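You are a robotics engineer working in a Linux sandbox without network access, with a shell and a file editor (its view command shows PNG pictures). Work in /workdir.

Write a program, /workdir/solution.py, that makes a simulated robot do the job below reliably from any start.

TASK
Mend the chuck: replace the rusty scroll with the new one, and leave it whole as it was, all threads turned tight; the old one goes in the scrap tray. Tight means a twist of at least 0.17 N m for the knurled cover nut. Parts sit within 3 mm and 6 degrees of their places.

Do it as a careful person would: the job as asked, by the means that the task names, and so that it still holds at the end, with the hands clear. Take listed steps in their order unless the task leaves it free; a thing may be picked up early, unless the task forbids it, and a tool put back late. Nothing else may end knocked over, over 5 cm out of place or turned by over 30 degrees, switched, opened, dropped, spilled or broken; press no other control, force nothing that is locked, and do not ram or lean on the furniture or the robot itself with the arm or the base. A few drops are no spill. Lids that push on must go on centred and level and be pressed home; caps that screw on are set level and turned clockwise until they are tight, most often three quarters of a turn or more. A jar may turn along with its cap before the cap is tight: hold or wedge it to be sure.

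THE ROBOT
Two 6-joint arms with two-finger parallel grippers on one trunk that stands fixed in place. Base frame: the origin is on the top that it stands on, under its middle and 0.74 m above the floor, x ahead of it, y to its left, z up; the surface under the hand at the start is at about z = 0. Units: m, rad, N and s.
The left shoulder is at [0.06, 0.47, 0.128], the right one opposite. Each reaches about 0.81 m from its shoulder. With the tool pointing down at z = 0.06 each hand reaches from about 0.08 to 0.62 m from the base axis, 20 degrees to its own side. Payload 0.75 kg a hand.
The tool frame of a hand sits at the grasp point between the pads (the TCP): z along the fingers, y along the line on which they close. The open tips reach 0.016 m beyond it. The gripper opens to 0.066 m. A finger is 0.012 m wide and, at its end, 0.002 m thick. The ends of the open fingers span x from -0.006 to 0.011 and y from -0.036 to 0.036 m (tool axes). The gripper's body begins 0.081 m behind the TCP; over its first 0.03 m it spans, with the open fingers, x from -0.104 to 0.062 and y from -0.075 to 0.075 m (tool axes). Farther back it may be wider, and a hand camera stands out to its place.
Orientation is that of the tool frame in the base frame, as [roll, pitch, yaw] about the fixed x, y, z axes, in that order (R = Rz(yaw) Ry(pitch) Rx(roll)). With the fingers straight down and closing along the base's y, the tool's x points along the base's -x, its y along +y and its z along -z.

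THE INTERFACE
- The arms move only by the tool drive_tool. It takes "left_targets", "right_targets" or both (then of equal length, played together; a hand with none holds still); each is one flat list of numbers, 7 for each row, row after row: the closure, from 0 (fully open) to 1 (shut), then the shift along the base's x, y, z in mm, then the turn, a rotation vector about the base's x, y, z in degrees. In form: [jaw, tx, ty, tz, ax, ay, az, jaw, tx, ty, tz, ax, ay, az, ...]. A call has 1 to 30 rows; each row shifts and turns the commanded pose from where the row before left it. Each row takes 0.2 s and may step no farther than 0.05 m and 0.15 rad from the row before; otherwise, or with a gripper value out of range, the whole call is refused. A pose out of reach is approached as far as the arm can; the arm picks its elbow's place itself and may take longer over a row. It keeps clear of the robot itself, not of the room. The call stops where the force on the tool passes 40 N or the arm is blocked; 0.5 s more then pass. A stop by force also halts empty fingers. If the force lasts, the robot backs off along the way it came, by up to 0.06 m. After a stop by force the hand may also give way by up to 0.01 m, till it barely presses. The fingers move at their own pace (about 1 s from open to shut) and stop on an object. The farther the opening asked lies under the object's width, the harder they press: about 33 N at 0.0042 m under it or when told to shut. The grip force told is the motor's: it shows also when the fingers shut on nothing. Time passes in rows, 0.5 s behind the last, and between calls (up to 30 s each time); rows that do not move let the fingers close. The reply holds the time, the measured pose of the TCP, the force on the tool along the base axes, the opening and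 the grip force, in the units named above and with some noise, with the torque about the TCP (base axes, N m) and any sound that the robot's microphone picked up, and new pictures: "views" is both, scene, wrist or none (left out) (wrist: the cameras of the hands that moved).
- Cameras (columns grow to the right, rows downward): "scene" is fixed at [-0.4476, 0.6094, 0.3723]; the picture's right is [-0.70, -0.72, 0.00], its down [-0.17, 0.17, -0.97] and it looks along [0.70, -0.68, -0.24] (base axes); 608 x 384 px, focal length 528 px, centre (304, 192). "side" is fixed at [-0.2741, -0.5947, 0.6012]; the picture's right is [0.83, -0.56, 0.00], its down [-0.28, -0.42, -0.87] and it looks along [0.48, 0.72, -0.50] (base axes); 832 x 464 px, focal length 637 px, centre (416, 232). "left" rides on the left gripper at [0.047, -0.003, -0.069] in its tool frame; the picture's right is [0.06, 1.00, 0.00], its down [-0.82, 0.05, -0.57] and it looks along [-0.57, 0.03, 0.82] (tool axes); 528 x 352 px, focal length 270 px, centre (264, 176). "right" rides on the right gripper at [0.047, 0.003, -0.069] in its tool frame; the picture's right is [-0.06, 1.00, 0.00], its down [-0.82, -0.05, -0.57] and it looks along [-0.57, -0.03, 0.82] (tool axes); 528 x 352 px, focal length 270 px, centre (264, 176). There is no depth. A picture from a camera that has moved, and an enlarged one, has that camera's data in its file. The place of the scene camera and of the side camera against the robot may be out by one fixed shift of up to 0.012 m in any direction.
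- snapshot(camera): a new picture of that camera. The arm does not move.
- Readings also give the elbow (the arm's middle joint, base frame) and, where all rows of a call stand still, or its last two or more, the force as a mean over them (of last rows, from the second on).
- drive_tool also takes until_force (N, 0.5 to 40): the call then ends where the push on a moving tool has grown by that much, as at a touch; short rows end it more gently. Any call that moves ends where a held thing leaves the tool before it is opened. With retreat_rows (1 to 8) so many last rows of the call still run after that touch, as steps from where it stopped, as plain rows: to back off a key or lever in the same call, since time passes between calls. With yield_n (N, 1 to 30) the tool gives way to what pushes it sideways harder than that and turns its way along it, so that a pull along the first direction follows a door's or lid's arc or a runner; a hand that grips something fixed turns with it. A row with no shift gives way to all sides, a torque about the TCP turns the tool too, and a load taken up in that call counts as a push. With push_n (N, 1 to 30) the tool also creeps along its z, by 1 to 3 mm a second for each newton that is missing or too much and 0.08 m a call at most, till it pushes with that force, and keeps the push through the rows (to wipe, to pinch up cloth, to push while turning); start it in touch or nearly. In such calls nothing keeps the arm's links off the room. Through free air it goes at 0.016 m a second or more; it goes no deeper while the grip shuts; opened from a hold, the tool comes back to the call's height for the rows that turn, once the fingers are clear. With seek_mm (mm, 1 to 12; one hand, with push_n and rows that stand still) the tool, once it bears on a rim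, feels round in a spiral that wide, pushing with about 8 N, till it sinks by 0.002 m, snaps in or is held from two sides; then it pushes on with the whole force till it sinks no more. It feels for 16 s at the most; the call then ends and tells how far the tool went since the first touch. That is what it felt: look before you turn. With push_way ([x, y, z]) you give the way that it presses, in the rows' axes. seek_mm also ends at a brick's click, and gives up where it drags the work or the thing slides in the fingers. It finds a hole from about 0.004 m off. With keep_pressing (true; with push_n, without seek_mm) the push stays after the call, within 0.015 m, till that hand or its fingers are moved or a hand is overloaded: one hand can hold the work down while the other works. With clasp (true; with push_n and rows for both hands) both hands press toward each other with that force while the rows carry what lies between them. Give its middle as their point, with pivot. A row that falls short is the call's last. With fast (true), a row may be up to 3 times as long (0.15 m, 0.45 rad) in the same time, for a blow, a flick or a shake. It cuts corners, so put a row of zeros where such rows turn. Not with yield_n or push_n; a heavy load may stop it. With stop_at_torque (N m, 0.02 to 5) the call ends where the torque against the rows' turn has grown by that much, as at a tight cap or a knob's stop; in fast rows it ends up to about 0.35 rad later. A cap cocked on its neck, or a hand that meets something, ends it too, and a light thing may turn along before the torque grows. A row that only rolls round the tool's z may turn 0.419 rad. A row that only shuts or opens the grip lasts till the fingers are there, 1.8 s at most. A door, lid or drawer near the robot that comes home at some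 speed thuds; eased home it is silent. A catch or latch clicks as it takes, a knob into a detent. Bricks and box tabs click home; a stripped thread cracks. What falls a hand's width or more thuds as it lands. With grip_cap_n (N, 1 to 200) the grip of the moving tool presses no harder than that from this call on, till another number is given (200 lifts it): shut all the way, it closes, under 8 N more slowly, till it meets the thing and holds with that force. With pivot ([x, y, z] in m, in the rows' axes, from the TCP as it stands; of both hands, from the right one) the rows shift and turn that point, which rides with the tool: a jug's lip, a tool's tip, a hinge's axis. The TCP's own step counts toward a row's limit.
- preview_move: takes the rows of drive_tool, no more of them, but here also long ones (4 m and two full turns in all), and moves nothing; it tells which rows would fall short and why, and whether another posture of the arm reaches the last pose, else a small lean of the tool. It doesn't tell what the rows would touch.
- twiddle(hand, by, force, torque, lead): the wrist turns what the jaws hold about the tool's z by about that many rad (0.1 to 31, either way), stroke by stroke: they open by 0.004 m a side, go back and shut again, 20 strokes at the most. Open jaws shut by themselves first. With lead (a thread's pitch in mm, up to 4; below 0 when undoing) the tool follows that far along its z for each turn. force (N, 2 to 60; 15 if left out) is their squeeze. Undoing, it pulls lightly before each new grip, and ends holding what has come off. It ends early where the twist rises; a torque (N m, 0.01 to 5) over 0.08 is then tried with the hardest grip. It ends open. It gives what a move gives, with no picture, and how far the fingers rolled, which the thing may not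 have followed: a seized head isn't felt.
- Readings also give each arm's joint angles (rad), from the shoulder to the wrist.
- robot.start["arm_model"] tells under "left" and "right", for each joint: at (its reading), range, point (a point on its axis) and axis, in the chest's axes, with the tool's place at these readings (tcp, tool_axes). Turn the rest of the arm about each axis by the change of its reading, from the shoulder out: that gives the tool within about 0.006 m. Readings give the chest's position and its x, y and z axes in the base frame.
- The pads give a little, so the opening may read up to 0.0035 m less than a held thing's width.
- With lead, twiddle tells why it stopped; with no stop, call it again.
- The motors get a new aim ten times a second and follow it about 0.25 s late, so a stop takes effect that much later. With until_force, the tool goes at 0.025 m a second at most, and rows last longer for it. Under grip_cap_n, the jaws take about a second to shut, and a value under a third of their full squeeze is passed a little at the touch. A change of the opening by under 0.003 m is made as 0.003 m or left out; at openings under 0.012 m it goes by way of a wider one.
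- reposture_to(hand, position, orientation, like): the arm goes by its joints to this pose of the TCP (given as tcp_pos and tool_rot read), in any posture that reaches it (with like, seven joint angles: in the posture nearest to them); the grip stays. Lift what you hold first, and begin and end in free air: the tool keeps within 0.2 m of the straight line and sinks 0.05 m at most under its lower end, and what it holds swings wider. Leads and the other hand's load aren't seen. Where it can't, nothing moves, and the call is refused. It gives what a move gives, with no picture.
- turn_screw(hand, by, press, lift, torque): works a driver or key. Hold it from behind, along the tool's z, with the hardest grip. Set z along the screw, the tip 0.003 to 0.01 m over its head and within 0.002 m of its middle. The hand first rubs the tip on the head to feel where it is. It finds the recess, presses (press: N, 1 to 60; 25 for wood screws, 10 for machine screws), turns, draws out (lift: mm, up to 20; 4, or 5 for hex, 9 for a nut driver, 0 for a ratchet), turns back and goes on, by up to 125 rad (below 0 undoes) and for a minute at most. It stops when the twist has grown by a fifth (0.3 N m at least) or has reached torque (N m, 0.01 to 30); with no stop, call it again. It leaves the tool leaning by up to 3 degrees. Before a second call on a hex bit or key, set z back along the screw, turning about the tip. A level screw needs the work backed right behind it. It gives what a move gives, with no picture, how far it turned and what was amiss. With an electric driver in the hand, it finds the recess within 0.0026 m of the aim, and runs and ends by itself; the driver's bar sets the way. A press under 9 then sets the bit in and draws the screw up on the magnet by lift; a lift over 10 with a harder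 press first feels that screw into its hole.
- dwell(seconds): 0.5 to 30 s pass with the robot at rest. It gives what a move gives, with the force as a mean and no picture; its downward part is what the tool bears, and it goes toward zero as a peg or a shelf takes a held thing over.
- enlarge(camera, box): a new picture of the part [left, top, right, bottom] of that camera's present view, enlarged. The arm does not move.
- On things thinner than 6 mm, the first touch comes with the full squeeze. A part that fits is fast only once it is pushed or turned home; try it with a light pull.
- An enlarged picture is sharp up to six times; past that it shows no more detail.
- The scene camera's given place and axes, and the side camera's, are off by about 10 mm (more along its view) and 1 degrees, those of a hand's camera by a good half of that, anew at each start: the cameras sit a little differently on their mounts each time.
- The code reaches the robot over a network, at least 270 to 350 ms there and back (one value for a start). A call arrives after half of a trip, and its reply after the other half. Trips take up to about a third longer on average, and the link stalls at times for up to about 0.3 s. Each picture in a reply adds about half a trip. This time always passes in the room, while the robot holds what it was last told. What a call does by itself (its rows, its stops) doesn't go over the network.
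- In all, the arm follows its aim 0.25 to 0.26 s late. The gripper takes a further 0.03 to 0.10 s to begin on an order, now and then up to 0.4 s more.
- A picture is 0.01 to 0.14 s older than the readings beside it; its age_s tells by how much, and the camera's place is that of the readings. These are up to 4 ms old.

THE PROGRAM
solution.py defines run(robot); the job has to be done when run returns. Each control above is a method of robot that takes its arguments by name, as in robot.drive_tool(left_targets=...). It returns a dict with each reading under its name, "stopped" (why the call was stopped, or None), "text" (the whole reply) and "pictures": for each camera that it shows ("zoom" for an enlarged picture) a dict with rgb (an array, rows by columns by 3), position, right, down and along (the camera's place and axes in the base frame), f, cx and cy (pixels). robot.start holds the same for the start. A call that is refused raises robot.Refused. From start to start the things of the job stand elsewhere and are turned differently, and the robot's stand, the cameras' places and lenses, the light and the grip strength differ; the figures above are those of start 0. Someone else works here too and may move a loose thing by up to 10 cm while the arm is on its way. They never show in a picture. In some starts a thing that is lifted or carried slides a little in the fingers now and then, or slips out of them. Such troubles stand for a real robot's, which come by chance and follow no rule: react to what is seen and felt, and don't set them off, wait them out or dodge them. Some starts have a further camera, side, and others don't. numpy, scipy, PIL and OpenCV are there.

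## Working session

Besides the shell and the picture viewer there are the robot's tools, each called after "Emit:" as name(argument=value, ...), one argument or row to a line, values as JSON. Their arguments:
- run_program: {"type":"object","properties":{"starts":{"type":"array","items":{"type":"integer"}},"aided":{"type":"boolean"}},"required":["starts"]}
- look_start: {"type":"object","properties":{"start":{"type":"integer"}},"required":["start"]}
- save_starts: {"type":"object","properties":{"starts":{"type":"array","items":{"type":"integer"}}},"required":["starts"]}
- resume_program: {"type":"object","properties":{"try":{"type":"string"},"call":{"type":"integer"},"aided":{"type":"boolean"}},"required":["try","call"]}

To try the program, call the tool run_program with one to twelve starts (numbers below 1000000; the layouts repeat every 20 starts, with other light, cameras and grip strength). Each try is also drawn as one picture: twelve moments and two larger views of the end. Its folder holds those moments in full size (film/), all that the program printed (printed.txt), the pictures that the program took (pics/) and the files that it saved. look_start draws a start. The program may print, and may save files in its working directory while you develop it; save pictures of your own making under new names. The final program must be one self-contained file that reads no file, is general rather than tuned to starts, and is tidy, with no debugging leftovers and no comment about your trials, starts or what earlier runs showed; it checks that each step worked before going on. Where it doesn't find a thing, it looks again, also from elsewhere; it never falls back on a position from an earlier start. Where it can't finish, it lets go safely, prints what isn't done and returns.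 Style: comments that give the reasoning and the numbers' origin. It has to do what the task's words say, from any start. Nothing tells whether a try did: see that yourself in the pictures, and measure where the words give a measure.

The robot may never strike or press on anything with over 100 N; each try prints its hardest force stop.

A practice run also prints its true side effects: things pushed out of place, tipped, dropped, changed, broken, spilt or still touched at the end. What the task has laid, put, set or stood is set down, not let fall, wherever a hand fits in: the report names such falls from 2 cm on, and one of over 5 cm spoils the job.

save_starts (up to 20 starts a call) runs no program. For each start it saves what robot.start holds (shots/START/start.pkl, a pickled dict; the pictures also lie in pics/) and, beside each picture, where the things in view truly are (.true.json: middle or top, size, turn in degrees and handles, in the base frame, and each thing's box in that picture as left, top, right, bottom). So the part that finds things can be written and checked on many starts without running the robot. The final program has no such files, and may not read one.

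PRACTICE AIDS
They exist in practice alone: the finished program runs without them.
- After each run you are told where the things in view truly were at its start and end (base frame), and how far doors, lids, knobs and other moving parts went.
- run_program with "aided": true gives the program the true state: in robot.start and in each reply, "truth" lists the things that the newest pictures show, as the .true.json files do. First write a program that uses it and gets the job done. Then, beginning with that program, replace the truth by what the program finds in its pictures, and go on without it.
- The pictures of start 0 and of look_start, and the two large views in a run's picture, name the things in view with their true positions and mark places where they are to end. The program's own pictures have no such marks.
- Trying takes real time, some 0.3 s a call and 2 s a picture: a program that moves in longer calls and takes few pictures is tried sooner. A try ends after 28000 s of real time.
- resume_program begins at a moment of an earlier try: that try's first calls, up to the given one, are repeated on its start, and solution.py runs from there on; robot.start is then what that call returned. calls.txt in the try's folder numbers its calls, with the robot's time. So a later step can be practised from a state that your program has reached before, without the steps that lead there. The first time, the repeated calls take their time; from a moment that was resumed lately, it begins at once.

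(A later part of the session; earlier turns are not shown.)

```bash
cd /workdir && cat src/c_shapes.py src/d_arm.py
```

```text
STUD_ANGLES = np.radians([60, 180, 300])
SLOT_ANGLES = np.radians([0, 120, 240])
STUDS = [0.0555 * level(a) for a in STUD_ANGLES]
RIM, STUD_TOP = 0.0878, 0.1015


def plate_outline(eye):
    corners = [np.array([0.0752 * x, 0.0853 * y, 0]) for x, y in ((1, 1), (-1, 1), (-1, -1), (1, -1))]
    sides = []
    for a, b in zip(corners, corners[1:] + corners[:1]):
        z = UP * (0.0017 if (eye - a) @ (a + b) > 0 else 0.0071)
        sides.append(line(a + z, b + z, 24, BLUE))
    return unhidden(np.vstack(sides), eye, [(0, 0, 0.064, 0.02, 0.087)])


def closed_chuck(nuts=(0, 1, 2)):
    def shape(eye):
        parts = [ring(UP * 0.092, 0.06235, 110, GREEN, eye, 0.0891), ring(UP * 0.1118, 0.02083, 30),
                 ring(UP * 0.1118, 0.0149, 40), plate_outline(eye)]
        parts += [ring(STUDS[i] + UP * 0.1079, 0.00325, 14, DARK) for i in nuts]
        solids = [(*STUDS[i][:2], 0.013, 0.092, 0.1075) for i in nuts]
        solids += [(0, 0, 0.0205, 0.092, 0.1115), (0, 0, 0.0615, 0.087, 0.0915)]
        return unhidden(np.vstack(parts), eye, solids)
    return shape


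def open_chuck(eye):
    rim = np.vstack([ring(UP * RIM, 0.06245, 90), ring(UP * RIM, 0.048, 72, hole=True)])
    parts = [ring(UP * 0.0872, 0.0149, 30, DARK), ring(UP * 0.0872, 0.0191, 30), plate_outline(eye)]
    for a in SLOT_ANGLES:
        along, across = level(a), level(a + np.pi / 2)
        rim = rim[(abs(rim[:, :3] @ across) > 0.011) | (rim[:, :3] @ along < 0)]
        parts += [line(*[r * along + s * across + UP * RIM for r in (0.05, 0.06)], 8) for s in (0.0084, -0.0084)]
    parts += [ring(s + UP * STUD_TOP, 0.0019, 8) for s in STUDS]
    return unhidden(np.vstack(parts + [rim]), eye, [(*s[:2], 0.003, RIM, 0.098) for s in STUDS])


def scroll_outline(eye):
    rings = [ring(UP * 0.009, 0.04736, 90), ring(UP * 0.03046, 0.02485, 48), ring(UP * 0.03014, 0.01968, 48, hole=True)]
    return unhidden(np.vstack(rings), eye, [(0, 0, 0.0245, 0.01, 0.03)])


def cover_outline(eye):
    rings = [ring(UP * 0.004, 0.06235, 110, GREEN, eye, 0.0011), ring(UP * 0.0238, 0.02083, 30),
             ring(UP * 0.0238, 0.0149, 40)] + [ring(s + UP * 0.004, 0.00368, 14, hole=True) for s in STUDS]
    return unhidden(np.vstack(rings), eye, [(0, 0, 0.0205, 0.004, 0.0235)])


def nut_outline(eye):
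    return np.vstack([ring(UP * 0.01576, 0.01205, 72, GREY), ring(UP * 0.0157, 0.00334, 32, DARK)])


def frustum(eye, z0, r0, z1, r1, cap, n):
    """Silhouette of a dark cone stump round z: its two flanks and the end that is turned toward cap."""
    slope = (r0 - r1) / (z1 - z0)
    end = ring(UP * z1, r1, 28) if cap > 0 else ring(UP * z0, r0, 28)
    out = np.cross(end[:, 3:6], UP) + UP * slope
    edge = (((eye - end[:, :3]) * out).sum(1) > 0) != ((eye - end[:, :3])[:, 2] * cap > 0)
    parts, outward = [end[edge]], [out[edge] + UP * cap]
    half = math.acos(np.clip((r0 - slope * (eye[2] - z0)) / max(norm(eye[:2]), 1e-6), -1, 1))
    for side in (1, -1):
        w = level(math.atan2(eye[1], eye[0]) + side * half)
        parts.append(line(r0 * w + UP * z0, r1 * w + UP * z1, n))
        outward.append(np.tile(w + UP * slope, (n, 1)))
    P, T = np.vstack(parts)[:, :3], np.vstack(parts)[:, 3:6]
    return pack(P, T * np.sign((np.cross(P - eye, T) * np.vstack(outward)).sum(1))[:, None], DARK)


def pinion_outline(eye):
    """The pinion's frame has x along the shaft, toward the toothed head."""
    eye = eye[[1, 2, 0]]
    shaft = unhidden(frustum(eye, -0.026, 0.0078, 0.01, 0.0078, -1, 22), eye, [(0, 0, 0.0092, 0.0105, 0.018)])
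    return np.vstack([shaft, frustum(eye, 0.01, 0.0099, 0.026, 0.00717, 1, 10)])[:, [2, 0, 1, 5, 3, 4, 6]]


FINGER = np.array([[-0.01217, 0.00292, -0.014], [-0.00127, -0.00012, 0.016], [0.00856, -0.00012, 0.016],
                   [0.00856, 0.00197, 0.016], [0.01453, 0.01515, -0.014]])


def finger_outline(width):
    parts = []
    for side in (1, -1):
        corners = (FINGER + [0, width / 2, 0]) * [1, side, 1]
        for i, n in ((0, 30), (1, 14), (3, 30)):
            a, b = corners[i], corners[i + 1]
            a, b = a + (b - a) * 0.05, b + (a - b) * 0.05
            parts.append(line(a, b, n, DARK) if side < 0 else line(b, a, n, DARK))
    outline = np.vstack(parts)
    return lambda eye: outline


@dataclasses.dataclass(eq=False)
class Kind:
    outline: object
    radius: float           # of its footprint
    bottom: float           # heights in its own frame
    top: float
    grip: tuple             # the TCP's place in its own frame
    pad: float              # how far along the tool's x that place lies from the middle of the pads
    width: float            # the opening that is read while it is held
    opening: float          # of the fingers on their way to it
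    clear: float            # how far over its seat it comes free of the chuck
    blob: tuple             # radii of a disc that it fills and of one that holds it
    rest: np.ndarray        # its pose when it lies on the table at the origin


SCROLL = Kind(scroll_outline, 0.048, 0, 0.031, (0, 0, 0.031), 0.003, 0.0495, 0.063, 0.0323, (0.042, 0.054), np.eye(4))
COVER = Kind(cover_outline, 0.063, 0, 0.024, (0, 0, 0.023), 0.003, 0.041, 0.06, 0.0135, (0.056, 0.07), np.eye(4))
NUT = Kind(nut_outline, 0.013, 0, 0.016, (0, 0, 0.02), 0, 0.0228, 0.042, 0.0035, (0.009, 0.018), np.eye(4))
PINION = Kind(pinion_outline, 0.028, -0.01, 0.01, (-0.0185, 0, 0.0095), 0.003, 0.0146, 0.036, 0.021, (0.007, 0.032),
              rigid(turn([0, -0.052, 0]), UP * 0.009))


class Part:
    def __init__(self, name, kind, colour, seat, pose=None):
        self.name, self.kind, self.colour, self.seat = name, kind, colour, seat
        self.pose = pose

    def lying(self, p, yaw):
        return upright(p * [1, 1, 0], yaw) @ self.kind.rest

    def grasp(self, yaw):
        """The tool's pose in the part's frame."""
        T = downward(self.kind.grip, yaw)
        return shifted(T, -self.kind.pad * T[:3, 0])

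    def hull(self):
        """Points round the part, in its own frame."""
        k = self.kind
        if k is PINION:
            return np.array([[x, y, z] for x in (-0.026, 0, 0.026) for y in (-0.01, 0.01) for z in (k.bottom, k.top)])
        foot = ring(UP * k.bottom, k.radius, 16)[:, :3]
        return np.vstack([foot, foot / 2, foot + UP * 0.009, ring(UP * k.top, k.width / 2, 12)[:, :3]])


class Slipped(Exception):
    """The part is not in the fingers where it should be."""


class GiveUp(Exception):
    """The job cannot go on."""


class Chain:
    """Kinematics of one arm, from robot.start["arm_model"]."""

    JOINTS = [0, 1, 3, 4, 5, 6]     # the third entry of the seven is a dummy that never moves

    def __init__(self, start, side):
        model = start['arm_model'][side]
        chest = UP * round(start['chest position'][2], 3)
        axes = np.array(model['axis'])[self.JOINTS]
        self.axes = axes / norm(axes, axis=1)[:, None]
        self.points = np.array(model['point'])[self.JOINTS] + chest
        self.q0 = np.array(model['at'])[self.JOINTS]
        self.limits = np.array(model['range'])[self.JOINTS]
        self.T0 = rigid(Rotation.from_matrix(np.array(model['tool_axes']).T).as_matrix(), model['tcp'] + chest)

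    def forward(self, q):
        """The tool's pose and the Jacobian."""
        R, t, axes, points = np.eye(3), np.zeros(3), [], []
        for axis, point, Q in zip(self.axes, self.points, turn(self.axes * (q - self.q0)[:, None])):
            axes.append(R @ axis)
            points.append(R @ point + t)
            t = t + R @ (point - Q @ point)
            R = R @ Q
        T = rigid(R, t) @ self.T0
        return T, np.vstack([np.cross(axes, T[:3, 3] - np.array(points)).T, np.array(axes).T])

    def inverse(self, T, q):
        q = np.array(q, float)
        for _ in range(40):
            now, J = self.forward(q)
            step = np.linalg.solve(J.T @ J + 1e-6 * np.eye(6), J.T @ gap(now, T))
            size = abs(step).max()
            q += step * min(1.0, 0.4 / max(size, 1e-9))
            if size < 1e-6:
                break
        return q


class Hand:
    """One arm with its gripper and camera. Poses are true poses, not readings."""

    SPREAD = np.r_[[0.05] * 6, [0.006] * 3, [0.01] * 3, 0.03, 0.03, 0.012]

    PLAY = np.array([4, 12, 10, 3.5, 3.5, 4]) * 1e-3
    SAG = np.array([0, -12, -12, 0, 2, 0]) * 1e-3

    def __init__(self, robot, side):
        self.robot, self.side = robot, side
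        self.chain = Chain(robot.start, side)
        self.errors = np.zeros(15)      # joint offsets, camera shift and turn, shift of the arm's foot
        self.sightings, self.finger_sightings = [], []
        self.jaw = 0.0
        self.slack = np.zeros(6)
        self.load, self.held = None, None       # the part in the fingers and its pose in the tool frame
        self.shoulder = self.chain.points[0] * [1, 1, 0]
        self.take(robot.start)
        picture = robot.start['pictures'][side]
        axes = Rotation.from_matrix(np.array([picture['right'], picture['down'], picture['along']]).T).as_matrix()
        self.nominal_mount = inv(self.chain.forward(self.q)[0]) @ rigid(axes, picture['position'])

    def take(self, reply):
        """Keep a reply's readings. Joint angles and pose are rounded apart, so fusing them gains a digit."""
        def get(name):
            return reply[self.side + '_' + name]
        self.reply = reply
        q = np.array(get('joint angles'))[Chain.JOINTS]
        T, J = self.chain.forward(q)
        told = rigid(Rotation.from_euler('xyz', get('tool_rot')).as_matrix(), get('tcp_pos'))
        w = np.array([6, 6, 6, 1, 1, 1.0])
        self.q = q + np.linalg.lstsq(np.vstack([J * w[:, None], np.eye(6)]),
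                                     np.r_[gap(T, told) * w, np.zeros(6)], rcond=None)[0]
        self.width, self.grip = get('gripper_width'), get('gripper_force')
        self.force = np.array(reply.get(self.side + '_mean force', get('ft_force')))
        self.torque = np.array(get('torque'))
        return reply

    # Calibration

    def tool_at(self, q, errors):
        return shifted(self.chain.forward(q + errors[:6])[0], errors[12:])

    def mount_at(self, errors):
        return nudged(self.nominal_mount, errors[6:12])

    @property
    def tool(self):
        return self.tool_at(self.q, self.errors)

    @property
    def mount(self):
        return self.mount_at(self.errors)

    def calibrate(self):
        def misfit(x):
            errors = x * self.SPREAD
            mount = self.mount_at(errors)
            parts = [x]
            for q, seen, truly, weight in self.sightings:
                parts.append(weight @ gap(self.tool_at(q, errors) @ mount @ seen, truly))
            for seen, weight in self.finger_sightings:
                parts.append(weight @ gap(mount @ seen, np.eye(4)))
            return np.concatenate(parts)
        self.errors = least_squares(misfit, self.errors / self.SPREAD, method='lm').x * self.SPREAD

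    @staticmethod
    def weight(fit, floor):
        cover = 2 * inv(fit.info + np.diag([1e2] * 3 + [1.0] * 3)) + floor
        return np.linalg.cholesky(inv(cover)).T

    def add_sighting(self, shot, fit, truly):
        J = self.chain.forward(shot.q)[1]
        J[:3] += np.cross(J[3:].T, truly[:3, 3] - self.tool_at(shot.q, self.errors)[:3, 3]).T
        floor = J @ J.T * 0.0006 ** 2 + np.diag([0.0001 ** 2] * 3 + [0.001 ** 2] * 3)
        self.sightings.append((shot.q, inv(shot.T) @ fit.T, truly, self.weight(fit, floor)))
        self.calibrate()
        shot.T = self.tool_at(shot.q, self.errors) @ self.mount

    def picture(self, box=None):
        if box is None:
            return self.robot.snapshot(camera=self.side)['pictures'][self.side]
        return self.robot.enlarge(camera=self.side, box=box)['pictures']['zoom']

    def look(self, box=None):
        """A picture from the hand's camera with the fingers masked out."""
        shot = Shot(self.picture(box), self.tool @ self.mount)
        shot.q = self.q
        y = self.width / 2
        finger = np.array([[-0.003, y - 0.001, 0.017], [0.010, y - 0.001, 0.017], [0.010, y + 0.004, 0.017],
                           [0.016, y + 0.017, -0.014], [0.024, y + 0.036, -0.045], [-0.014, y + 0.002, -0.014],
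                           [-0.026, y + 0.004, -0.05], [0.022, y + 0.004, -0.05]])
        for side in (1, -1):
            shot.hide(apply(self.tool, finger * [1, side, 1]))
        return shot

    def sight_fingers(self):
        shot = Shot(self.picture([132, 88, 396, 264] if self.width < 0.05 else None), self.mount)
        loose = not self.finger_sightings
        spread = np.array([0.008 if loose else 0.002] * 3 + [0.01] * 3)
        fit = best_fit([shot], finger_outline(self.width), np.eye(4), spread,
                       (40, 28) + COARSE if loose else COARSE, tries=12, enough=0.8)
        if fit.score > 0.6:
            floor = np.diag([0.0001 ** 2] * 3 + [0.003 ** 2] * 3)
            self.finger_sightings.append((inv(shot.T) @ fit.T, self.weight(fit, floor)))
            self.calibrate()

    # Motion

    def joints_for(self, T, near=None):
        """The joint readings at which the tool truly stands at T."""
        near = self.q if near is None else near
        return self.chain.inverse(shifted(T, -self.errors[12:]), near + self.errors[:6]) - self.errors[:6]

    def outward(self, p):
        """The direction from the shoulder to this point."""
        return math.atan2(*(p - self.shoulder)[1::-1])

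    def reaches(self, T):
        waist = wrap(self.outward(T[:3, 3]) - self.outward(self.tool[:3, 3]) + self.q[0])
        q = np.array([waist, 0.2, 1.3, 0, 1.5, 0])
        q[5] = twist(self.tool_at(q, self.errors), T)
        q = self.joints_for(T, q)
        q[5] = wrap(q[5])
        low, high = self.chain.limits.T
        return (norm(gap(self.tool_at(q, self.errors), T)) < 1e-3 and q[2] > 0.4 and abs(q[3]) < 1
                and (q > low + 0.08).all() and (q < high - 0.08).all())

    def within_reach(self, T, pivot, most=0.6):
        """T, or T leant outward about the pivot by as little as brings it within reach; None if nothing does."""
        across = np.cross(level(self.outward(T[:3, 3])), UP)
        for lean in np.arange(0, most + 0.01, 0.05):
            R = turn(across * lean)
            leant = rigid(R, pivot - R @ pivot) @ T
            if self.reaches(leant):
                return leant
        return None

    def drive(self, steps, **options):
        """Play rows of shift (m) and turn (rad) with the present closure; tell whether the call was stopped."""
        for i in range(0, len(steps), 30):
            rows = [float(x) for s in steps[i:i + 30] for x in (self.jaw, *(s[:3] * 1000), *np.degrees(s[3:]))]
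            reply = self.take(self.robot.drive_tool(**{self.side + '_targets': rows}, **options))
            if reply['stopped']:
                self.slack = np.clip(-self.SAG, -self.PLAY, self.PLAY)
            if self.load and not self.holds(self.load):
                raise Slipped
            if reply['stopped']:
                return True
        return False

    def follow(self, path, rest=0, relax=False, **options):
        """Take the joints through these readings, making up for their dead band where they reverse."""
        q, slack = self.q, self.slack
        begin = aim = q + self.SAG + slack
        pose, rows, before = self.chain.forward(aim)[0], [], q
        longest = 0.42 if options.get('fast') else 0.145
        for after in path:
            step = after - before
            way = np.sign(step) * (abs(step) > 0.0011)
            taken = np.where(way != 0, way * np.maximum(way * slack, 0.4 * self.PLAY), 0 * slack if relax else slack)
            aim = aim + step + taken - slack
            row = gap(pose, self.chain.forward(aim)[0])
            parts = math.ceil(max(norm(row[:3]) / 0.048, norm(row[3:]) / longest, 1e-6))
            row /= parts
            row[:3] = row[:3].round(4)
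            for _ in range(parts):
                rows.append(row)
                pose = nudged(pose, row)
            slack, before = taken, after
        stopped = self.drive(rows + [np.zeros(6)] * rest, **options)
        if not stopped:
            self.slack = np.clip(self.slack + (aim - begin) - (self.q - q), -self.PLAY, self.PLAY)
        return stopped

    def path_to(self, targets, step=0.03):
        """Joint readings along straight lines through the true poses, the last joint kept within its range."""
        path, q, T = [], self.q, self.tool
        for target in targets:
            spin = twist(T, target)
            T = T @ upright([0, 0, 0], spin)
            way = gap(T, target)
            roll, change = q[5], self.joints_for(target, q + np.eye(6)[5] * spin)[5]
            change = np.clip(wrap(change), *self.chain.limits[5] * 0.99) - roll
            n = max(1, math.ceil(max(norm(way[:3]) / step, norm(way[3:]) / 0.11, abs(change) / 0.13)))
            q = q + np.eye(6)[5] * spin
            for k in range(1, n + 1):
                q = self.joints_for(nudged(T, way * k / n), q)
                path.append(np.r_[q[:5], roll + change * k / n])
            q, T = path[-1], target
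        return path

    def move(self, *targets, step=0.02, rest=0, **options):
        return self.follow(self.path_to(targets, step), rest, **options)

    def settle(self, T, sideways=0.0006, height=0.0015, tries=6):
        for _ in range(tries):
            miss = gap(self.tool, T)
            if norm(miss[:2]) < sideways and abs(miss[2]) < height and norm(miss[3:]) < 0.012:
                return True
            if self.move(T):
                break
        return False

    def descend(self, T):
        """Come down on T in ever shorter steps, each from the measured pose; False if something is in the way."""
        for above in (0.03, 0.02, 0.012, 0.006, 0.003, 0):
            if above == 0 or above < self.tool[2, 3] - T[2, 3]:
                if self.move(shifted(T, UP * above)) or self.force[2] > 16:
                    return False
        self.settle(T, 0.001, 0.002, 3)
        return norm(gap(self.tool, T)[:3]) < 0.004

    def touch(self, T, force=6):
        """Go down toward T till something bears."""
        return self.move(T, step=0.002, until_force=force)

    def roll(self, angle, step=0.38, **options):
        """Turn the last joint alone; above 0 is clockwise seen from behind the hand."""
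        n = max(1, math.ceil(abs(angle) / step))
        path = [self.q + np.eye(6)[5] * angle * k / n for k in range(1, n + 1)]
        return self.follow(path, fast=step > 0.14, **options)

    def set_jaws(self, width):
        if width > 0:
            self.load = None
        self.jaw = float(np.clip(1 - width / 0.066, 0, 1))
        self.drive([np.zeros(6)] * 2)

    def holds(self, part):
        return self.grip > 10 and abs(self.width - part.kind.width) < 0.004
```

```bash
cd /workdir && cat src/e_table.py src/dbg.py
```

```text
class Table:
    """A map of the table: where bare wood was seen, and how high the rest may stand."""

    CELL = 0.004
    CORNER = np.array([-0.16, -0.88])

    def __init__(self):
        x, y = np.mgrid[:220, :380] * self.CELL
        self.cells = np.dstack([x + self.CORNER[0], y + self.CORNER[1], 0 * x])
        self.bare = np.zeros(x.shape, bool)

    def flatten(self, shot, colour, height):
        """A colour's mask as it would lie on a level plane at this height, and the cells that the shot shows."""
        uv = shot.project(self.cells + UP * height)
        seen = shot.sees(uv) & self.disc(shot.eye, 1.6 * (shot.eye[2] - height))
        return (shot.sample(shot.colours[colour].astype(np.float32), uv) > 0.5) & seen, seen

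    def note(self, shot):
        self.bare |= self.flatten(shot, 'wood', 0)[0]

    def disc(self, centre, radius):
        return (self.cells[..., 0] - centre[0]) ** 2 + (self.cells[..., 1] - centre[1]) ** 2 < radius ** 2

    def index(self, points):
        i = ((points[..., :2] - self.CORNER) / self.CELL).round().astype(int)
        i = np.clip(i, 0, np.array(self.bare.shape) - 1)
        return i[..., 0], i[..., 1]

    def blobs(self, shot, colour, height, inner, outer):
        """Places at this height where the colour fills a disc of the inner radius and ends within the outer."""
        mask, seen = (m.astype(np.float32) for m in self.flatten(shot, colour, height))
        n = int(outer / self.CELL) + 4
        r = np.hypot(*np.mgrid[-n:n + 1, -n:n + 1]) * self.CELL

        def share(region):
            kernel = region.astype(np.float32) / region.sum()
            return cv2.filter2D(mask, -1, kernel) / np.maximum(cv2.filter2D(seen, -1, kernel), 0.6)
        score = cv2.GaussianBlur(share(r <= inner) - share((r > outer) & (r <= outer + 0.012)), (0, 0), 1.2)
        peaks = (score == ndimage.maximum_filter(score, n)) & (score > 0.4)
        return list(self.cells[peaks][np.argsort(-score[peaks])])

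    def heights(self, things):
        """The height of each cell, given the known things as (centre, radius, top)."""
        known = np.zeros(self.bare.shape)
        for centre, radius, top in things:
            known = np.maximum(known, self.disc(centre, radius) * top)
        unknown = ndimage.binary_opening(~self.bare & (known == 0) & (self.cells[..., 0] > 0), iterations=2)
        rows = np.arange(len(unknown))[:, None]
        depth = (rows - np.maximum.accumulate(rows * ~unknown, axis=0)) * self.CELL
        guessed = ndimage.maximum_filter1d(np.minimum(1.8 * depth, 0.27), 15, axis=1)
        return np.maximum(known, guessed)


def hand_points(width):
    """Points on the underside of the fingers, the camera and the gripper's body, in the tool frame."""
    y = width / 2
    points = [[x, side * (y + out), z] for side in (1, -1) for x, out, z in (
        (0.004, 0.002, 0.016), (-0.012, 0.008, -0.014), (0.015, 0.015, -0.014), (-0.025, 0.02, -0.045),
        (0.025, 0.036, -0.045))]
    points += [[x, y, -0.055] for x in (0.04, 0.07) for y in (-0.02, 0, 0.02)]
    points += [[x, y, -0.081] for x in np.linspace(-0.104, 0.062, 8) for y in np.linspace(-0.075, 0.075, 7)]
    return np.array(points)


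import pickle,builtins,os,traceback,time
np.set_printoptions(precision=4,suppress=True,linewidth=220)
DATA=[]; CALLS=[]; rad=math.radians; STATE={'t':0,'truth':[],'depth':0}
def draw(v,shape,T,im=None,k=1,col=(0,255,0)):
    if im is None:
        im=cv2.resize(v.rgb[...,::-1],None,fx=k,fy=k,interpolation=cv2.INTER_CUBIC)
    P,n,off,ok=measure(v,shape,T,2.5)
    for u,g in zip(v.project(P),ok&(abs(off)<0.8)):
        cv2.circle(im,tuple(((u+.5)*k-.5).round().astype(int).tolist()),0 if k<2 else 1,col if g else (0,0,255),-1)
    return im
def load(d):
    pic=dict(d['pic'])
    if 'png' in pic: pic['rgb']=cv2.imdecode(pic['png'],1)
    v=Shot(pic,d['T']); v.hidden=np.unpackbits(d['hidden'])[:v.h*v.w].reshape(v.h,v.w)
    v.q=d['q']; return v
def mm(x): return np.r_[np.array(x[:3])*1000,np.degrees(x[3:])].round(1)
def P3(T): return None if T is None else '[%.1f %.1f %.1f y%.0f t%.1f]'%(*T[:3,3]*1000,np.degrees(heading(T)),np.degrees(tilt(T)))
class Counted:
    def __init__(s,robot,n=0): s.r=robot; s.n=n; s.start=robot.start; s.Refused=robot.Refused
    def __getattr__(s,name):
        f=getattr(s.r,name)
        def g(**kw):
            s.n+=1; r=f(**kw); CALLS.append((name,kw,{k:v for k,v in r.items() if k not in('pictures','text','truth')}))
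            STATE['t']=r.get('t',STATE['t']); STATE['n']=s.n
            if r.get('pictures'): STATE['truth']=r.get('truth',[])
            if r.get('heard'): log('HEARD',r['heard'])
            st=r.get('stopped')
            if st and not any(w in st for w in ('sank','grown','touch','torque')): log('STOP',st[:110])
            return r
        return g
class _P(pickle.Pickler):
    def persistent_id(s,o):
        if isinstance(o,Counted): return 'robot'
        if isinstance(o,Kind): return 'cls:'+[k for k,v in globals().items() if v is o and k.isupper()][0]
        if isinstance(o,type) and globals().get(o.__name__) is o and o.__module__==Counted.__module__: return 'cls:'+o.__name__
        if isinstance(o,dict) and 'pictures' in o and o.get('pictures'): return 'none'
def restore(robot,path):
    class U(pickle.Unpickler):
        def persistent_load(s,k): return robot if k=='robot' else {} if k=='none' else globals()[k[4:]]
    return U(open('/workdir/runs/'+path,'rb')).load()
_log=None
def log(*a):
    if _log: builtins.print('%5.0f #%d'%(STATE['t'],STATE.get('n',0)),' '*STATE['depth'],*a,file=_log,flush=True)
def print(*a): log(*a); builtins.print(*a)
def truth_of(name,T):
    t=[t for t in STATE['truth'] if name in t['name'] and 'centre' in t]
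    if not t or T is None: return ''
    t=min(t,key=lambda t:norm(np.array(t['centre'])-T[:3,3])); return 'true %s y%.0f t%.0f'%((np.array(t['centre'])*1000).round().astype(int),t['yaw'],t['tilt'])
def hook(cls,name,after):
    f=getattr(cls,name)
    def g(*a,**k):
        STATE['depth']+=1
        try: r=f(*a,**k)
        finally: STATE['depth']-=1
        m=after(r,*a,**k)
        if m: log(name,m)
        return r
    setattr(cls,name,g)
FITS=[]
def _looked(v,h,box=None):
    DATA.append(dict(tag=traceback.extract_stack()[-3].name,t=STATE['t'],side=h.side,pic=dict(png=cv2.imencode('.png',v.rgb)[1],f=v.f,cx=v.centre[0]+.5,cy=v.centre[1]+.5),T=v.T,hidden=np.packbits(v.hidden),q=v.q,tool=h.tool,width=h.width,truth=STATE['truth'],mount=h.mount,held=h.held,load=h.load and h.load.name)); FITS.clear()
def _fitted(r,f,*a,**k): FITS.append(f); del FITS[:-40]
def _best(): 
    if not FITS: return 'nofit'
    f=max(FITS,key=lambda f:f.score); return 'pic%d s%.2f/%d'%(len(DATA)-1,f.score,f.points)
def _pose(part,T):
    if T is not None and DATA: DATA[-1].update(part=part.name,fit=T)
    return P3(T)+' '+truth_of(part.name,T) if T is not None else ''
def install():
    hook(Hand,'look',_looked); hook(Fit,'__init__',_fitted)
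    hook(Hand,'sight_fingers',lambda r,h:'%s n%d %s'%(h.side,len(h.finger_sightings),_best()))
    hook(Hand,'add_sighting',lambda r,h,v,f,C:'%s pic%d s%.2f/%d was %s'%(h.side,len(DATA)-1,f.score,f.points,mm(gap(C,f.T))))
    hook(Job,'sight_chuck',lambda r,j,*a:None if r else 'FAIL '+_best())
    hook(Job,'inspect',lambda r,j,h,p,g:'%s %s %s %s d%s'%(p.name,'ok' if r else 'FAIL',_best(),_pose(p,p.pose if r else g),mm(gap(g,p.pose))[:3] if r else ''))
    hook(Job,'measure_held',lambda r,j,h:'%s rel %s %.1f %s'%(_best(),(h.held[:3,3]*1000).round(1),np.degrees(math.asin(h.held[0,2])),_pose(h.load,h.tool@h.held)))
    hook(Job,'find_tray',lambda r,j:'%s %s'%(j.tray,truth_of('scrap tray',upright(j.tray))))
    hook(Job,'free_spot',lambda r,j,h,p:P3(r))
    hook(Job,'lift',lambda r,j,h:None if r else 'STUCK')
    hook(Job,'set_down',lambda r,j,h,T:None if r else 'FAIL')
    hook(Job,'enter',lambda r,j,h,p:'ok' if r else 'FAIL')
    hook(Job,'stroke',lambda r,j,n,t,a,**k:'%.1f->%.2f %s Tz %.2f e%s F%s'%(a,r[0],'STOP' if r[1] else '',j.right.torque[2],((j.right.tool[:3,3]-n.seat[:3,3])*1000).round(1),j.right.force.round()) if r[1] or abs(a)<1 or VERBOSE else None)
    hook(Hand,'touch',lambda r,h,T,*a:'%s e%s Fz %.1f'%(r,mm(gap(T,h.tool))[:3],h.force[2]))
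    hook(Hand,'descend',lambda r,h,T:None if r else 'FAIL e%s F%s'%(mm(gap(T,h.tool)),h.force))
VERBOSE=False; RESUME=None; LAST=99
def finish(job):
    pickle.dump((DATA,dict(calls=CALLS,bare=job.table.bare,heights=job.heights())),open('data.pkl','wb'))
def run(robot):
    global _log
    _log=open('log.txt','w'); install(); robot=Counted(robot); first=0; t0=time.time()
    if RESUME: robot.n,first,job=restore(robot,RESUME)
    else: job=Job(robot)
    try:
        for i,(name,step) in enumerate(job.steps()):
            if i<first or i>LAST: continue
            _P(open(f'cp_{i}.pkl','wb')).dump((robot.n,i,job)); log('==',i,name,'cp call',robot.n)
            step()
            if i<2: h=(job.right,job.left)[i]; log('errors',np.degrees(h.errors[:6]).round(1),mm(h.errors[6:12]),(h.errors[12:]*1000).round(1),P3(job.chuck))
        job.withdraw(job.right); print('DONE %.0fs real'%(time.time()-t0))
    except GiveUp as e: print('GIVEUP in',i,name,':',e)
    except Exception: print('CRASH in',i,name,traceback.format_exc()[-700:])
    finish(job)
```

```bash
cd /workdir && cat src/f_job.py
```

```text
LOOKOUTS = [(0.17, -0.2, 90), (0.14, -0.25, 0), (0.22, -0.33, -40), (0.3, -0.42, 110), (0.22, -0.25, 190)]


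class Job:
    def __init__(self, robot):
        self.right, self.left = Hand(robot, 'right'), Hand(robot, 'left')
        self.table = Table()
        self.chuck = self.tray = None
        self.parts = []

    def steps(self):
        three = range(3)
        return [('find the chuck and the new scroll', self.survey),
                ('find the scrap tray', self.survey_left),
                *[(f'take off nut {i + 1}', lambda i=i: self.take_off_nut(self.nuts[i])) for i in three],
                ('take off the cover', lambda: self.carry(self.right, self.cover, self.park)),
                *[(f'take out pinion {i + 1}', lambda i=i: self.carry(self.right, self.pinions[i], self.park))
                  for i in three],
                ('put the rusty scroll in the tray', self.scrap),
                ('fit the new scroll', lambda: self.carry(self.right, self.new, self.insert)),
                *[(f'fit pinion {i + 1}', lambda i=i: self.carry(self.right, self.pinions[i], self.insert))
                  for i in three],
                ('fit the cover', lambda: self.carry(self.right, self.cover, self.insert)),
                *[(f'screw on nut {i + 1}', lambda i=i: self.put_on_nut(self.nuts[i])) for i in three]]

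    # Keeping clear

    def heights(self, without=None):
        things = [((0, 0), 0.06, 0.13), ((-0.1, 0), 0.06, 0.4)]
        things += [(hand.shoulder, 0.09, 0.2) for hand in (self.right, self.left)]
        if self.chuck is not None:
            things += [(self.chuck[:3, 3], 0.118, 0.01), (self.chuck[:3, 3], 0.066, STUD_TOP)]
        if self.tray is not None:
            things.append((self.tray, 0.108, 0.032))
        things += [(p.pose[:3, 3], p.kind.radius, p.pose[2, 3] + p.kind.top)
                   for p in self.parts if p.pose is not None and p is not without]
        return self.table.heights(things)

    def intrusion(self, heights, T, points):
        """How far the tool must rise from pose T for these points of it to clear the heights."""
        points = apply(T, points)
        return (heights[self.table.index(points)] - points[:, 2]).max()

    def travel(self, hand, target):
        """Go to the target, or as low over it as is clear. The way is kept low, so that a part that slips
        out does not fall far, and rises only where something stands."""
        heights = ndimage.maximum_filter(self.heights(hand.load), 7)
        points = hand_points(hand.width)
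        if hand.load:
            points = np.vstack([points, apply(hand.held, hand.load.hull())])
        poses = [hand.tool] + [hand.tool_at(q, hand.errors) for q in hand.path_to([target], 0.015)]
        low = min(poses[0][2, 3], target[2, 3])
        for T in poses[1:-1]:
            arm = (T[:3, 3] - hand.shoulder) * [1, 1, 0]
            T[:3, 3] = hand.shoulder + arm * max(1, 0.19 / norm(arm)) + UP * low
        need = np.array([T[2, 3] + max(0, self.intrusion(heights, T, points) + 0.016) for T in poses])
        need[1:-1] = ndimage.maximum_filter1d(need, 3)[1:-1]
        need = np.minimum(np.maximum.accumulate(need), np.maximum.accumulate(need[::-1])[::-1])
        way = []
        for i, T in enumerate(poses):
            for z in (need[i], need[min(i + 1, len(need) - 1)]):
                pose = shifted(T, UP * (max(z, need[i]) - T[2, 3]))
                if not way or norm(gap(way[-1], pose)) > 0.001:
                    way.append(pose)
        way = [T if T[2, 3] < 0.12 or hand.reaches(T) or (leant := hand.within_reach(T, T[:3, 3])) is None else leant
               for T in way]
        for _ in range(2):
            stopped = hand.move(*way, rest=1)
            if norm(gap(hand.tool, way[-1])[:3]) < 0.02:
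                return
            way = way[int(np.argmin([norm(gap(hand.tool, T)) for T in way])):]
            if stopped:
                self.rise(hand, 0.03)
                way = [shifted(T, UP * 0.03) for T in way[:-1]] + way[-1:]
        raise GiveUp(f'the {hand.side} arm is held up on its way')

    def rise(self, hand, by):
        hand.move(shifted(hand.tool, UP * by))

    def go_high(self, hand, x, y, yaw):
        """Go to a place above everything on the table, leaning outward if need be."""
        T = downward([x, y, 0.3], yaw)
        T = hand.within_reach(T, T[:3, 3])
        if T is None:
            return False
        first = shifted(hand.tool, UP * max(0, 0.29 - hand.tool[2, 3]))
        first = hand.within_reach(first, first[:3, 3])
        hand.move(*([] if first is None else [first]), T, step=0.03, rest=2)
        return True

    def withdraw(self, hand):
        x, y, _ = hand.shoulder
        self.go_high(hand, x + 0.2, y * 0.8, 0)

    # Looking

    def survey(self):
        hand = self.right
        self.withdraw(self.left)
        shots = []
        for x, y, yaw in LOOKOUTS:
            if not self.go_high(hand, x, y, math.radians(yaw)):
                continue
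            if len(hand.finger_sightings) < 3:
                hand.set_jaws((0.066, 0.04, 0.02)[len(hand.finger_sightings)])
                hand.sight_fingers()
                hand.set_jaws(0.066)
            shots.append(hand.look())
            self.sight_chuck(hand, shots[-1], closed_chuck())
        if self.chuck is None:
            raise GiveUp('the chuck is not in sight')
        self.chuck[:2, 3] -= hand.errors[12:14]
        hand.errors[12:14] = 0
        shots += self.calibrate(hand, [(0, 0.22, 0), (70, 0.21, 0), (150, 0.21, 0), (90, 0.19, -12), (110, 0.17, 0)])

        def part(name, kind, colour, place, yaw=0.0):
            seat = self.chuck @ upright(place, yaw)
            return Part(name, kind, colour, seat, seat)
        self.nuts = [part('nut', NUT, 'steel', s + UP * 0.092) for s in STUDS]
        self.cover = part('cover', COVER, 'green', UP * 0.088)
        self.pinions = [part('pinion', PINION, 'black', 0.0555 * level(a) + UP * 0.077, a + np.pi) for a in SLOT_ANGLES]
        self.old = part('rusty scroll', SCROLL, 'rust', UP * 0.0555)
        self.new = Part('new scroll', SCROLL, 'steel', self.old.seat)
        self.parts = [*self.nuts, self.cover, *self.pinions, self.old, self.new]
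        for shot in shots:
            shot.T = hand.tool_at(shot.q, hand.errors) @ hand.mount
            self.table.note(shot)
        if not any(self.follow_up(hand, self.new, shot) for shot in shots):
            self.find(hand, self.new)

    def survey_left(self):
        hand = self.left
        self.withdraw(self.right)
        c = self.chuck[:3, 3]
        yaw = hand.outward(c)
        for width in (0.066, 0.04, 0.02):
            hand.set_jaws(width)
            hand.sight_fingers()
        hand.set_jaws(0.066)
        self.go_high(hand, *(c - 0.18 * level(yaw))[:2], yaw)
        self.sight_chuck(hand, hand.look(), closed_chuck())
        yaw = math.degrees(yaw)
        self.calibrate(hand, [(yaw, 0.22, 0), (yaw + 70, 0.21, 0), (yaw - 60, 0.2, 0), (yaw, 0.17, 0)])
        self.find_tray()
        self.withdraw(hand)

    def sight_chuck(self, hand, shot, shape):
        """Look for the chuck in the shot and, if it is there, calibrate the arm by it."""
        if len(hand.sightings) > 1:
            priors = [self.chuck]
        else:
            yaws = np.radians(np.arange(0, 360, 15)) if self.chuck is None else [heading(self.chuck)]
            priors = [upright(p, yaw) for p in self.table.blobs(shot, 'green', 0.092, *COVER.blob)[:4] for yaw in yaws]
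        spread = np.array([0.02] * 3 + [0.08] * 3)
        fits = [Fit([shot], shape, T, spread, COARSE) for T in priors]
        if not fits:
            return False
        fit = best_fit([shot], shape, max(fits, key=lambda f: f.hits).T, spread / 2, COARSE)
        if fit.score < 0.7 or fit.points < 150 or tilt(fit.T) > 0.25 or abs(fit.T[2, 3]) > 0.06:
            return False
        if self.chuck is None:
            self.chuck = upright(fit.T[:3, 3] * [1, 1, 0], heading(fit.T))
        hand.add_sighting(shot, fit, self.chuck)
        return True

    def calibrate(self, hand, views):
        """Sight the chuck from close above it, at these yaws, heights and leans."""
        c, shots = self.chuck[:3, 3], []
        for yaw, z, lean in views:
            yaw = math.radians(yaw)
            T = hand.within_reach(downward(c - 0.03 * level(yaw) + UP * z, yaw, math.radians(lean)), c + UP * 0.09)
            if T is not None:
                hand.move(shifted(T, UP * max(0, hand.tool[2, 3] - T[2, 3]) / 2), T, step=0.03, rest=2)
                shots.append(hand.look())
                self.sight_chuck(hand, shots[-1], closed_chuck())
        if len(hand.sightings) < 3:
            raise GiveUp(f'the {hand.side} camera does not make out the chuck')
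        return shots

    def find_tray(self):
        hand = self.left
        c = self.chuck[:3, 3]
        places = [] if self.tray is None else [(*self.tray[:2], hand.outward(c))]
        places += [(c[0], c[1] + 0.3, -np.pi / 2), (c[0], c[1] + 0.2, 0), (0.3, 0.3, np.pi / 2), (0.3, 0.45, 0)]
        for x, y, yaw in places:
            for _ in range(2):
                if not self.go_high(hand, *(np.array([x, y, 0]) - 0.06 * level(yaw))[:2], yaw):
                    break
                shot = hand.look()
                self.table.note(shot)
                found = self.table.blobs(shot, 'red', 0.024, 0.07, 0.085)
                if not found:
                    break
                if norm(found[0][:2] - (x, y)) < 0.04:
                    self.tray = found[0]
                    return
                x, y = found[0][:2]
        raise GiveUp('the scrap tray is not in sight')

    def find(self, hand, part):
        """Measure where the part is: at its last known place, else near it, else anywhere on the table."""
        views = []
        if part.pose is not None:
            if self.inspect(hand, part, part.pose):
                return
            p, yaw = part.pose[:3, 3], heading(hand.tool) + np.pi
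            views = [(*(p - 0.08 * level(yaw + a))[:2], yaw + a) for a in (0, 2.1, -2.1)]
            part.pose = None
        for x, y, yaw in views + [(x, y, math.radians(yaw)) for x, y, yaw in LOOKOUTS]:
            hand.set_jaws(0.066)
            if self.go_high(hand, x, y, yaw):
                shot = hand.look()
                self.table.note(shot)
                if self.follow_up(hand, part, shot):
                    return
        raise GiveUp(f'the {part.name} is not in sight')

    def follow_up(self, hand, part, shot):
        """Inspect each spot in the shot that has the part's colour and size and is no other known thing."""
        k = part.kind
        heights = self.heights(part)
        for p in self.table.blobs(shot, part.colour, 0.012, *k.blob):
            if heights[self.table.index(p)] > 2 * k.radius or any(
                    other is not part and other.pose is not None and norm(other.pose[:2, 3] - p[:2]) < other.kind.radius
                    for other in self.parts):
                continue
            yaws = {PINION: np.arange(0, 360, 20), COVER: np.arange(0, 120, 10)}.get(k, [0])
            fits = [Fit([shot], k.outline, part.lying(p, math.radians(a)), [0.006] * 3 + [0.01, 0.01, 0.2], MEDIUM)
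                    for a in yaws]
            T = max(fits, key=lambda f: f.hits).T
            if self.inspect(hand, part, part.lying(T[:3, 3], heading(T))):
                return True
        return False

    def inspect(self, hand, part, guess):
        """Hover over the guessed pose and fit the part's outline; on success the part's pose is set."""
        k, before = part.kind, part.pose
        part.pose = guess
        for _ in range(2):
            T = self.grasp(hand, part)
            if T is None:
                break
            hand.set_jaws(k.opening)
            self.travel(hand, shifted(T, UP * 0.045))
            shot = hand.look()
            spread = np.array([0.005, 0.005, 0.003, 0.015, 0.015, 0.1 if k in (PINION, COVER) else 0.001])
            fit = best_fit([shot], k.outline, part.pose, spread, COARSE, tries=8, enough=0.8)
            if fit.score < 0.6 or fit.points < 40:
                break
            moved = norm(gap(part.pose, fit.T)[:3])
            part.pose = fit.T
            if moved < 0.008:
                return True
        part.pose = before
        return False

    def measure_held(self, hand):
        """Fit the part in the fingers. The pads fix it along y and about x; it may slide otherwise."""
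        k = hand.load.kind
        shot = hand.look([132, 88, 396, 264] if k in (NUT, PINION) else None)
        shot.T = hand.mount
        spread = np.array([0.002, 0.0004, 0.003, 0.01, 0.04, 0.08 if k is COVER else 0.005])
        fits = [Fit([shot], k.outline, shifted(hand.held, UP * slide), spread, COARSE) for slide in (0, 0.004, 0.008)]
        fit = max(fits, key=lambda f: f.score + 0.08 * (f is fits[0]))
        if fit.score > 0.45:
            hand.held = fit.T

    # Handling

    def grasp(self, hand, part):
        """The tool's pose for taking the part: within reach, clear of its neighbours, with little turning."""
        k, pose = part.kind, part.pose
        if k is PINION:
            yaws = [0]
        elif k is COVER:
            yaws = sorted(STUD_ANGLES, key=lambda a: abs(wrap(heading(part.seat) + a - hand.outward(part.seat[:3, 3]))))
        else:
            best = hand.outward(part.seat[:3, 3]) - heading(pose)
            yaws = best + np.radians(sorted(range(-120, 121, 20), key=abs))
        heights = ndimage.maximum_filter(self.heights(part), 3)
        points = hand_points(k.opening)[2:] if pose[2, 3] < 0.04 else None
        choices = []
        for i, yaw in enumerate(yaws):
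            T = pose @ part.grasp(yaw)
            T = hand.within_reach(T, T[:3, 3], 0.35)
            if T is None:
                continue
            above = hand.within_reach(shifted(T, UP * 0.06), T[:3, 3] + UP * 0.06, 0.35)
            if above is not None:
                T = rigid(above[:3, :3], T[:3, 3])
            blocked = 0 if points is None else max(0, self.intrusion(heights, T, points[points[:, 2] < 0]))
            choices.append((blocked, i, T))
            if blocked == 0:
                break
        return min(choices)[2] if choices else None

    def carry(self, hand, part, deliver):
        """Pick the part up and deliver it; where it slips out or does not go home, find it and begin again."""
        for _ in range(8):
            try:
                if hand.load is None:
                    self.pick(hand, part)
                if deliver(hand, part):
                    return
            except Slipped:
                self.after_slip(hand, part)
        raise GiveUp(f'the {part.name} would not go to its place')

    def after_slip(self, hand, part):
        print(f'The {part.name} slipped out.')
        if hand.load:
            T = hand.tool @ hand.held
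            over = norm(T[:2, 3] - part.seat[:2, 3]) < 0.01
            part.pose = part.seat.copy() if over else part.lying(T[:3, 3], heading(T))
        hand.set_jaws(part.kind.opening)
        self.rise(hand, 0.03)

    def pick(self, hand, part):
        if part.pose is part.seat:
            hand.set_jaws(part.kind.opening)
            self.travel(hand, shifted(self.grasp(hand, part), UP * 0.04))
            if hand is self.left:
                self.sight_chuck(hand, hand.look(), open_chuck)
        else:
            self.find(hand, part)
        if not hand.descend(self.grasp(hand, part)):
            raise Slipped
        hand.set_jaws(0)
        if not hand.holds(part):
            raise Slipped
        self.take_up(hand, part)
        if not self.lift(hand):
            raise Slipped

    def take_up(self, hand, part):
        hand.load, hand.held = part, inv(hand.tool) @ part.pose
        hand.held[1, 3] = 0

    def lift(self, hand):
        """Draw the part straight up till it is free; False if it is stuck."""
        part, T = hand.load, hand.tool
        seated = norm(part.pose[:3, 3] - part.seat[:3, 3]) < 0.01
        height = 0.022 + part.kind.clear * seated
        for z in [*np.arange(0.004, height - 0.003, 0.007), height]:
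            if hand.move(shifted(T, UP * z)) or hand.force[2] < -26:
                hand.touch(shifted(T, -UP * 0.004))
                hand.load = None
                return False
        self.measure_held(hand)
        return True

    def release(self, hand):
        part = hand.load
        part.pose = hand.tool @ hand.held
        hand.set_jaws(part.kind.opening)
        self.rise(hand, 0.035)

    def set_down(self, hand, rest):
        """Lower the part to this pose and let go; False if it met something too early."""
        self.travel(hand, shifted(rest @ inv(hand.held), UP * 0.025))
        self.measure_held(hand)
        T = rest @ inv(hand.held)
        if hand.descend(shifted(T, UP * 0.008)):
            hand.touch(shifted(T, -UP * 0.009))
            if hand.tool[2, 3] < T[2, 3] + 0.006:
                self.release(hand)
                return True
        self.rise(hand, 0.03)
        return False

    def free_spot(self, hand, part):
        """The nearest pose on bare table with room for the part and for the hand that takes it up again."""
        k, table, now = part.kind, self.table, hand.tool @ hand.held
        heights = self.heights(part)
        bare = ndimage.binary_closing(table.bare, iterations=2) & (heights < 0.02) & ~table.disc(self.chuck[:3, 3], 0.11)
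        for other in self.parts:
            if other is not part and other.pose is not None:
                bare &= ~table.disc(other.pose[:3, 3], other.kind.radius)
        room = ndimage.distance_transform_edt(bare) * table.CELL
        arm = table.cells - hand.shoulder
        good = (room > k.radius + 0.028) & (norm(arm, axis=2) > 0.21) & (norm(arm, axis=2) < 0.52)
        good &= (table.cells[..., 0] > 0.03) & (arm[..., 0] > -arm[..., 1] * 2)
        spots = table.cells[::2, ::2][good[::2, ::2]]
        heights = ndimage.maximum_filter(heights, 7)
        points = hand_points(k.opening)
        points = points[points[:, 2] < -0.02]
        for p in spots[np.argsort(norm(spots - now[:3, 3], axis=1))]:
            for a in sorted(range(-90, 91, 30), key=abs):
                rest = part.lying(p, heading(now) + math.radians(a))
                T = rest @ inv(hand.held)
                if self.intrusion(heights, T, points) < -0.005 and hand.reaches(T):
                    return rest
        raise GiveUp(f'there is no room to put the {part.name} down')

    def park(self, hand, part):
        rest = self.free_spot(hand, part)
        if not self.set_down(hand, rest):
            self.table.bare &= ~self.table.disc(rest[:3, 3], part.kind.radius + 0.02)
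            return False
        part.pose = part.lying(part.pose[:3, 3], heading(part.pose))
        return True

    def scrap(self):
        self.withdraw(self.right)
        self.find_tray()
        self.carry(self.left, self.old, self.put_in_tray)
        self.withdraw(self.left)

    def put_in_tray(self, hand, part):
        return self.set_down(hand, upright(self.tray + UP * 0.004, heading(hand.tool @ hand.held)))

    def home(self, hand):
        """The tool's pose that puts the held part on its seat."""
        part = hand.load
        seat = part.seat
        if part.kind in (SCROLL, NUT):
            wish = hand.outward(seat[:3, 3]) + (START_ROLL if part.kind is NUT else 0)
            seat = upright(seat[:3, 3], wish - heading(hand.tool) - np.pi + heading(hand.tool @ hand.held))
        elif part.kind is COVER:
            turns = [seat @ upright([0, 0, 0], a) for a in SLOT_ANGLES]
            seat = next((T for T in turns if hand.reaches(T @ inv(hand.held))), seat)
        return seat @ inv(hand.held)

    def enter(self, hand, part):
        """Put the held part into its seat (a nut: on its thread) and keep hold; False if it stays high."""
        k = part.kind
        stop = UP * (THREAD if k is NUT else 0)
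        self.travel(hand, shifted(self.home(hand), stop + UP * (k.clear + 0.02)))
        self.measure_held(hand)
        T = shifted(self.home(hand), stop)
        above = shifted(T, UP * (k.clear + 0.004))
        if hand.descend(above):
            hand.settle(above, 0.0005)
            hand.touch(shifted(T, -UP * 0.006))
            if hand.tool[2, 3] > T[2, 3] + 0.002 and k is not PINION:
                hand.drive([np.zeros(6)] * 10, push_n=6 if k is NUT else 10, seek_mm=3 if k is NUT else 4)
                hand.touch(shifted(T, -UP * 0.006), 3)
            self.measure_held(hand)
            miss = (hand.tool @ hand.held)[:3, 3] - part.seat[:3, 3] - stop
            if norm(miss[:2]) < 0.003 and miss[2] < 0.0022:
                return True
        part.pose = part.seat.copy()
        hand.move(shifted(T, UP * (k.clear + 0.012)), step=0.005)
        return False

    def insert(self, hand, part):
        if not self.enter(hand, part):
            return False
        self.release(hand)
        return True

    # Nuts

    def regrip(self, nut, height, roll):
        """Let go of the nut, turn the wrist to this angle above it and grip it again; height is over its seat."""
        hand = self.right

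        def pose(above):
            return downward(nut.seat[:3, 3] + UP * (height + NUT.grip[2] + above), heading(hand.tool) + np.pi)
        hand.set_jaws(NUT.opening)
        for _ in range(3):
            hand.move(pose(0.003), pose(0.026))
            hand.roll(roll - hand.q[5])
            if hand.descend(pose(0)):
                hand.set_jaws(0)
                if hand.holds(nut):
                    return
                hand.set_jaws(NUT.opening)
        raise GiveUp('a nut is not on its stud where it should be')

    def stroke(self, nut, turned, angle, **options):
        """Grip the nut, which stands so many rad off its seat, and turn it; tells the new angle and if it stopped."""
        hand = self.right
        self.regrip(nut, min(turned * PITCH, THREAD), -math.copysign(START_ROLL, angle))
        before = hand.q[5]
        stopped = hand.roll(angle, **options)
        return turned - (hand.q[5] - before), stopped

    def take_off_nut(self, nut):
        hand = self.right
        hand.set_jaws(NUT.opening)
        self.travel(hand, shifted(self.grasp(hand, nut), UP * 0.035))
        turned, tight = 0.0, True
        for _ in range(16):
            if tight:
                turned, tight = self.stroke(nut, turned, -0.5, step=0.1)[0], False
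                continue
            turned, tight = self.stroke(nut, turned, -2 * START_ROLL, stop_at_torque=0.15)
            if tight:
                turned = 0.0
            elif turned * PITCH > THREAD + 0.0001:
                nut.pose = shifted(nut.seat, UP * THREAD)
                self.take_up(hand, nut)
                try:
                    if not self.lift(hand):
                        continue
                except Slipped:
                    self.after_slip(hand, nut)
                return self.carry(hand, nut, self.park)
        raise GiveUp('a nut does not come off')

    def put_on_nut(self, nut):
        hand = self.right
        self.carry(hand, nut, self.enter)
        hand.load, nut.pose = None, nut.seat
        before = hand.q[5]
        hand.roll(START_ROLL - before, stop_at_torque=0.12)
        turned, firm = THREAD / PITCH - (hand.q[5] - before), 0
        stopped = False
        for _ in range(16):
            if stopped:
                turned, stopped = self.stroke(nut, turned, 0.5, step=0.06, stop_at_torque=0.22)
                firm = firm + 1 if stopped else 0
            else:
                step = 0.38 if turned > 2 * START_ROLL + 1 else 0.13
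                turned, stopped = self.stroke(nut, turned, 2 * START_ROLL, step=step, stop_at_torque=0.12)
            turned = max(turned, 0)
            if firm == 2:
                hand.set_jaws(NUT.opening)
                self.rise(hand, 0.035)
                return
        raise GiveUp('a nut does not come tight')


START_ROLL = 2.8
THREAD = 0.006
PITCH = 0.001 / (2 * np.pi)


def run(robot):
    job = Job(robot)
    steps = job.steps()
    try:
        while steps:
            steps[0][1]()
            steps.pop(0)
    except GiveUp as reason:
        print(f'Stopped, as {reason}. Not done:', '; '.join(name for name, _ in steps))
    job.withdraw(job.right)
```

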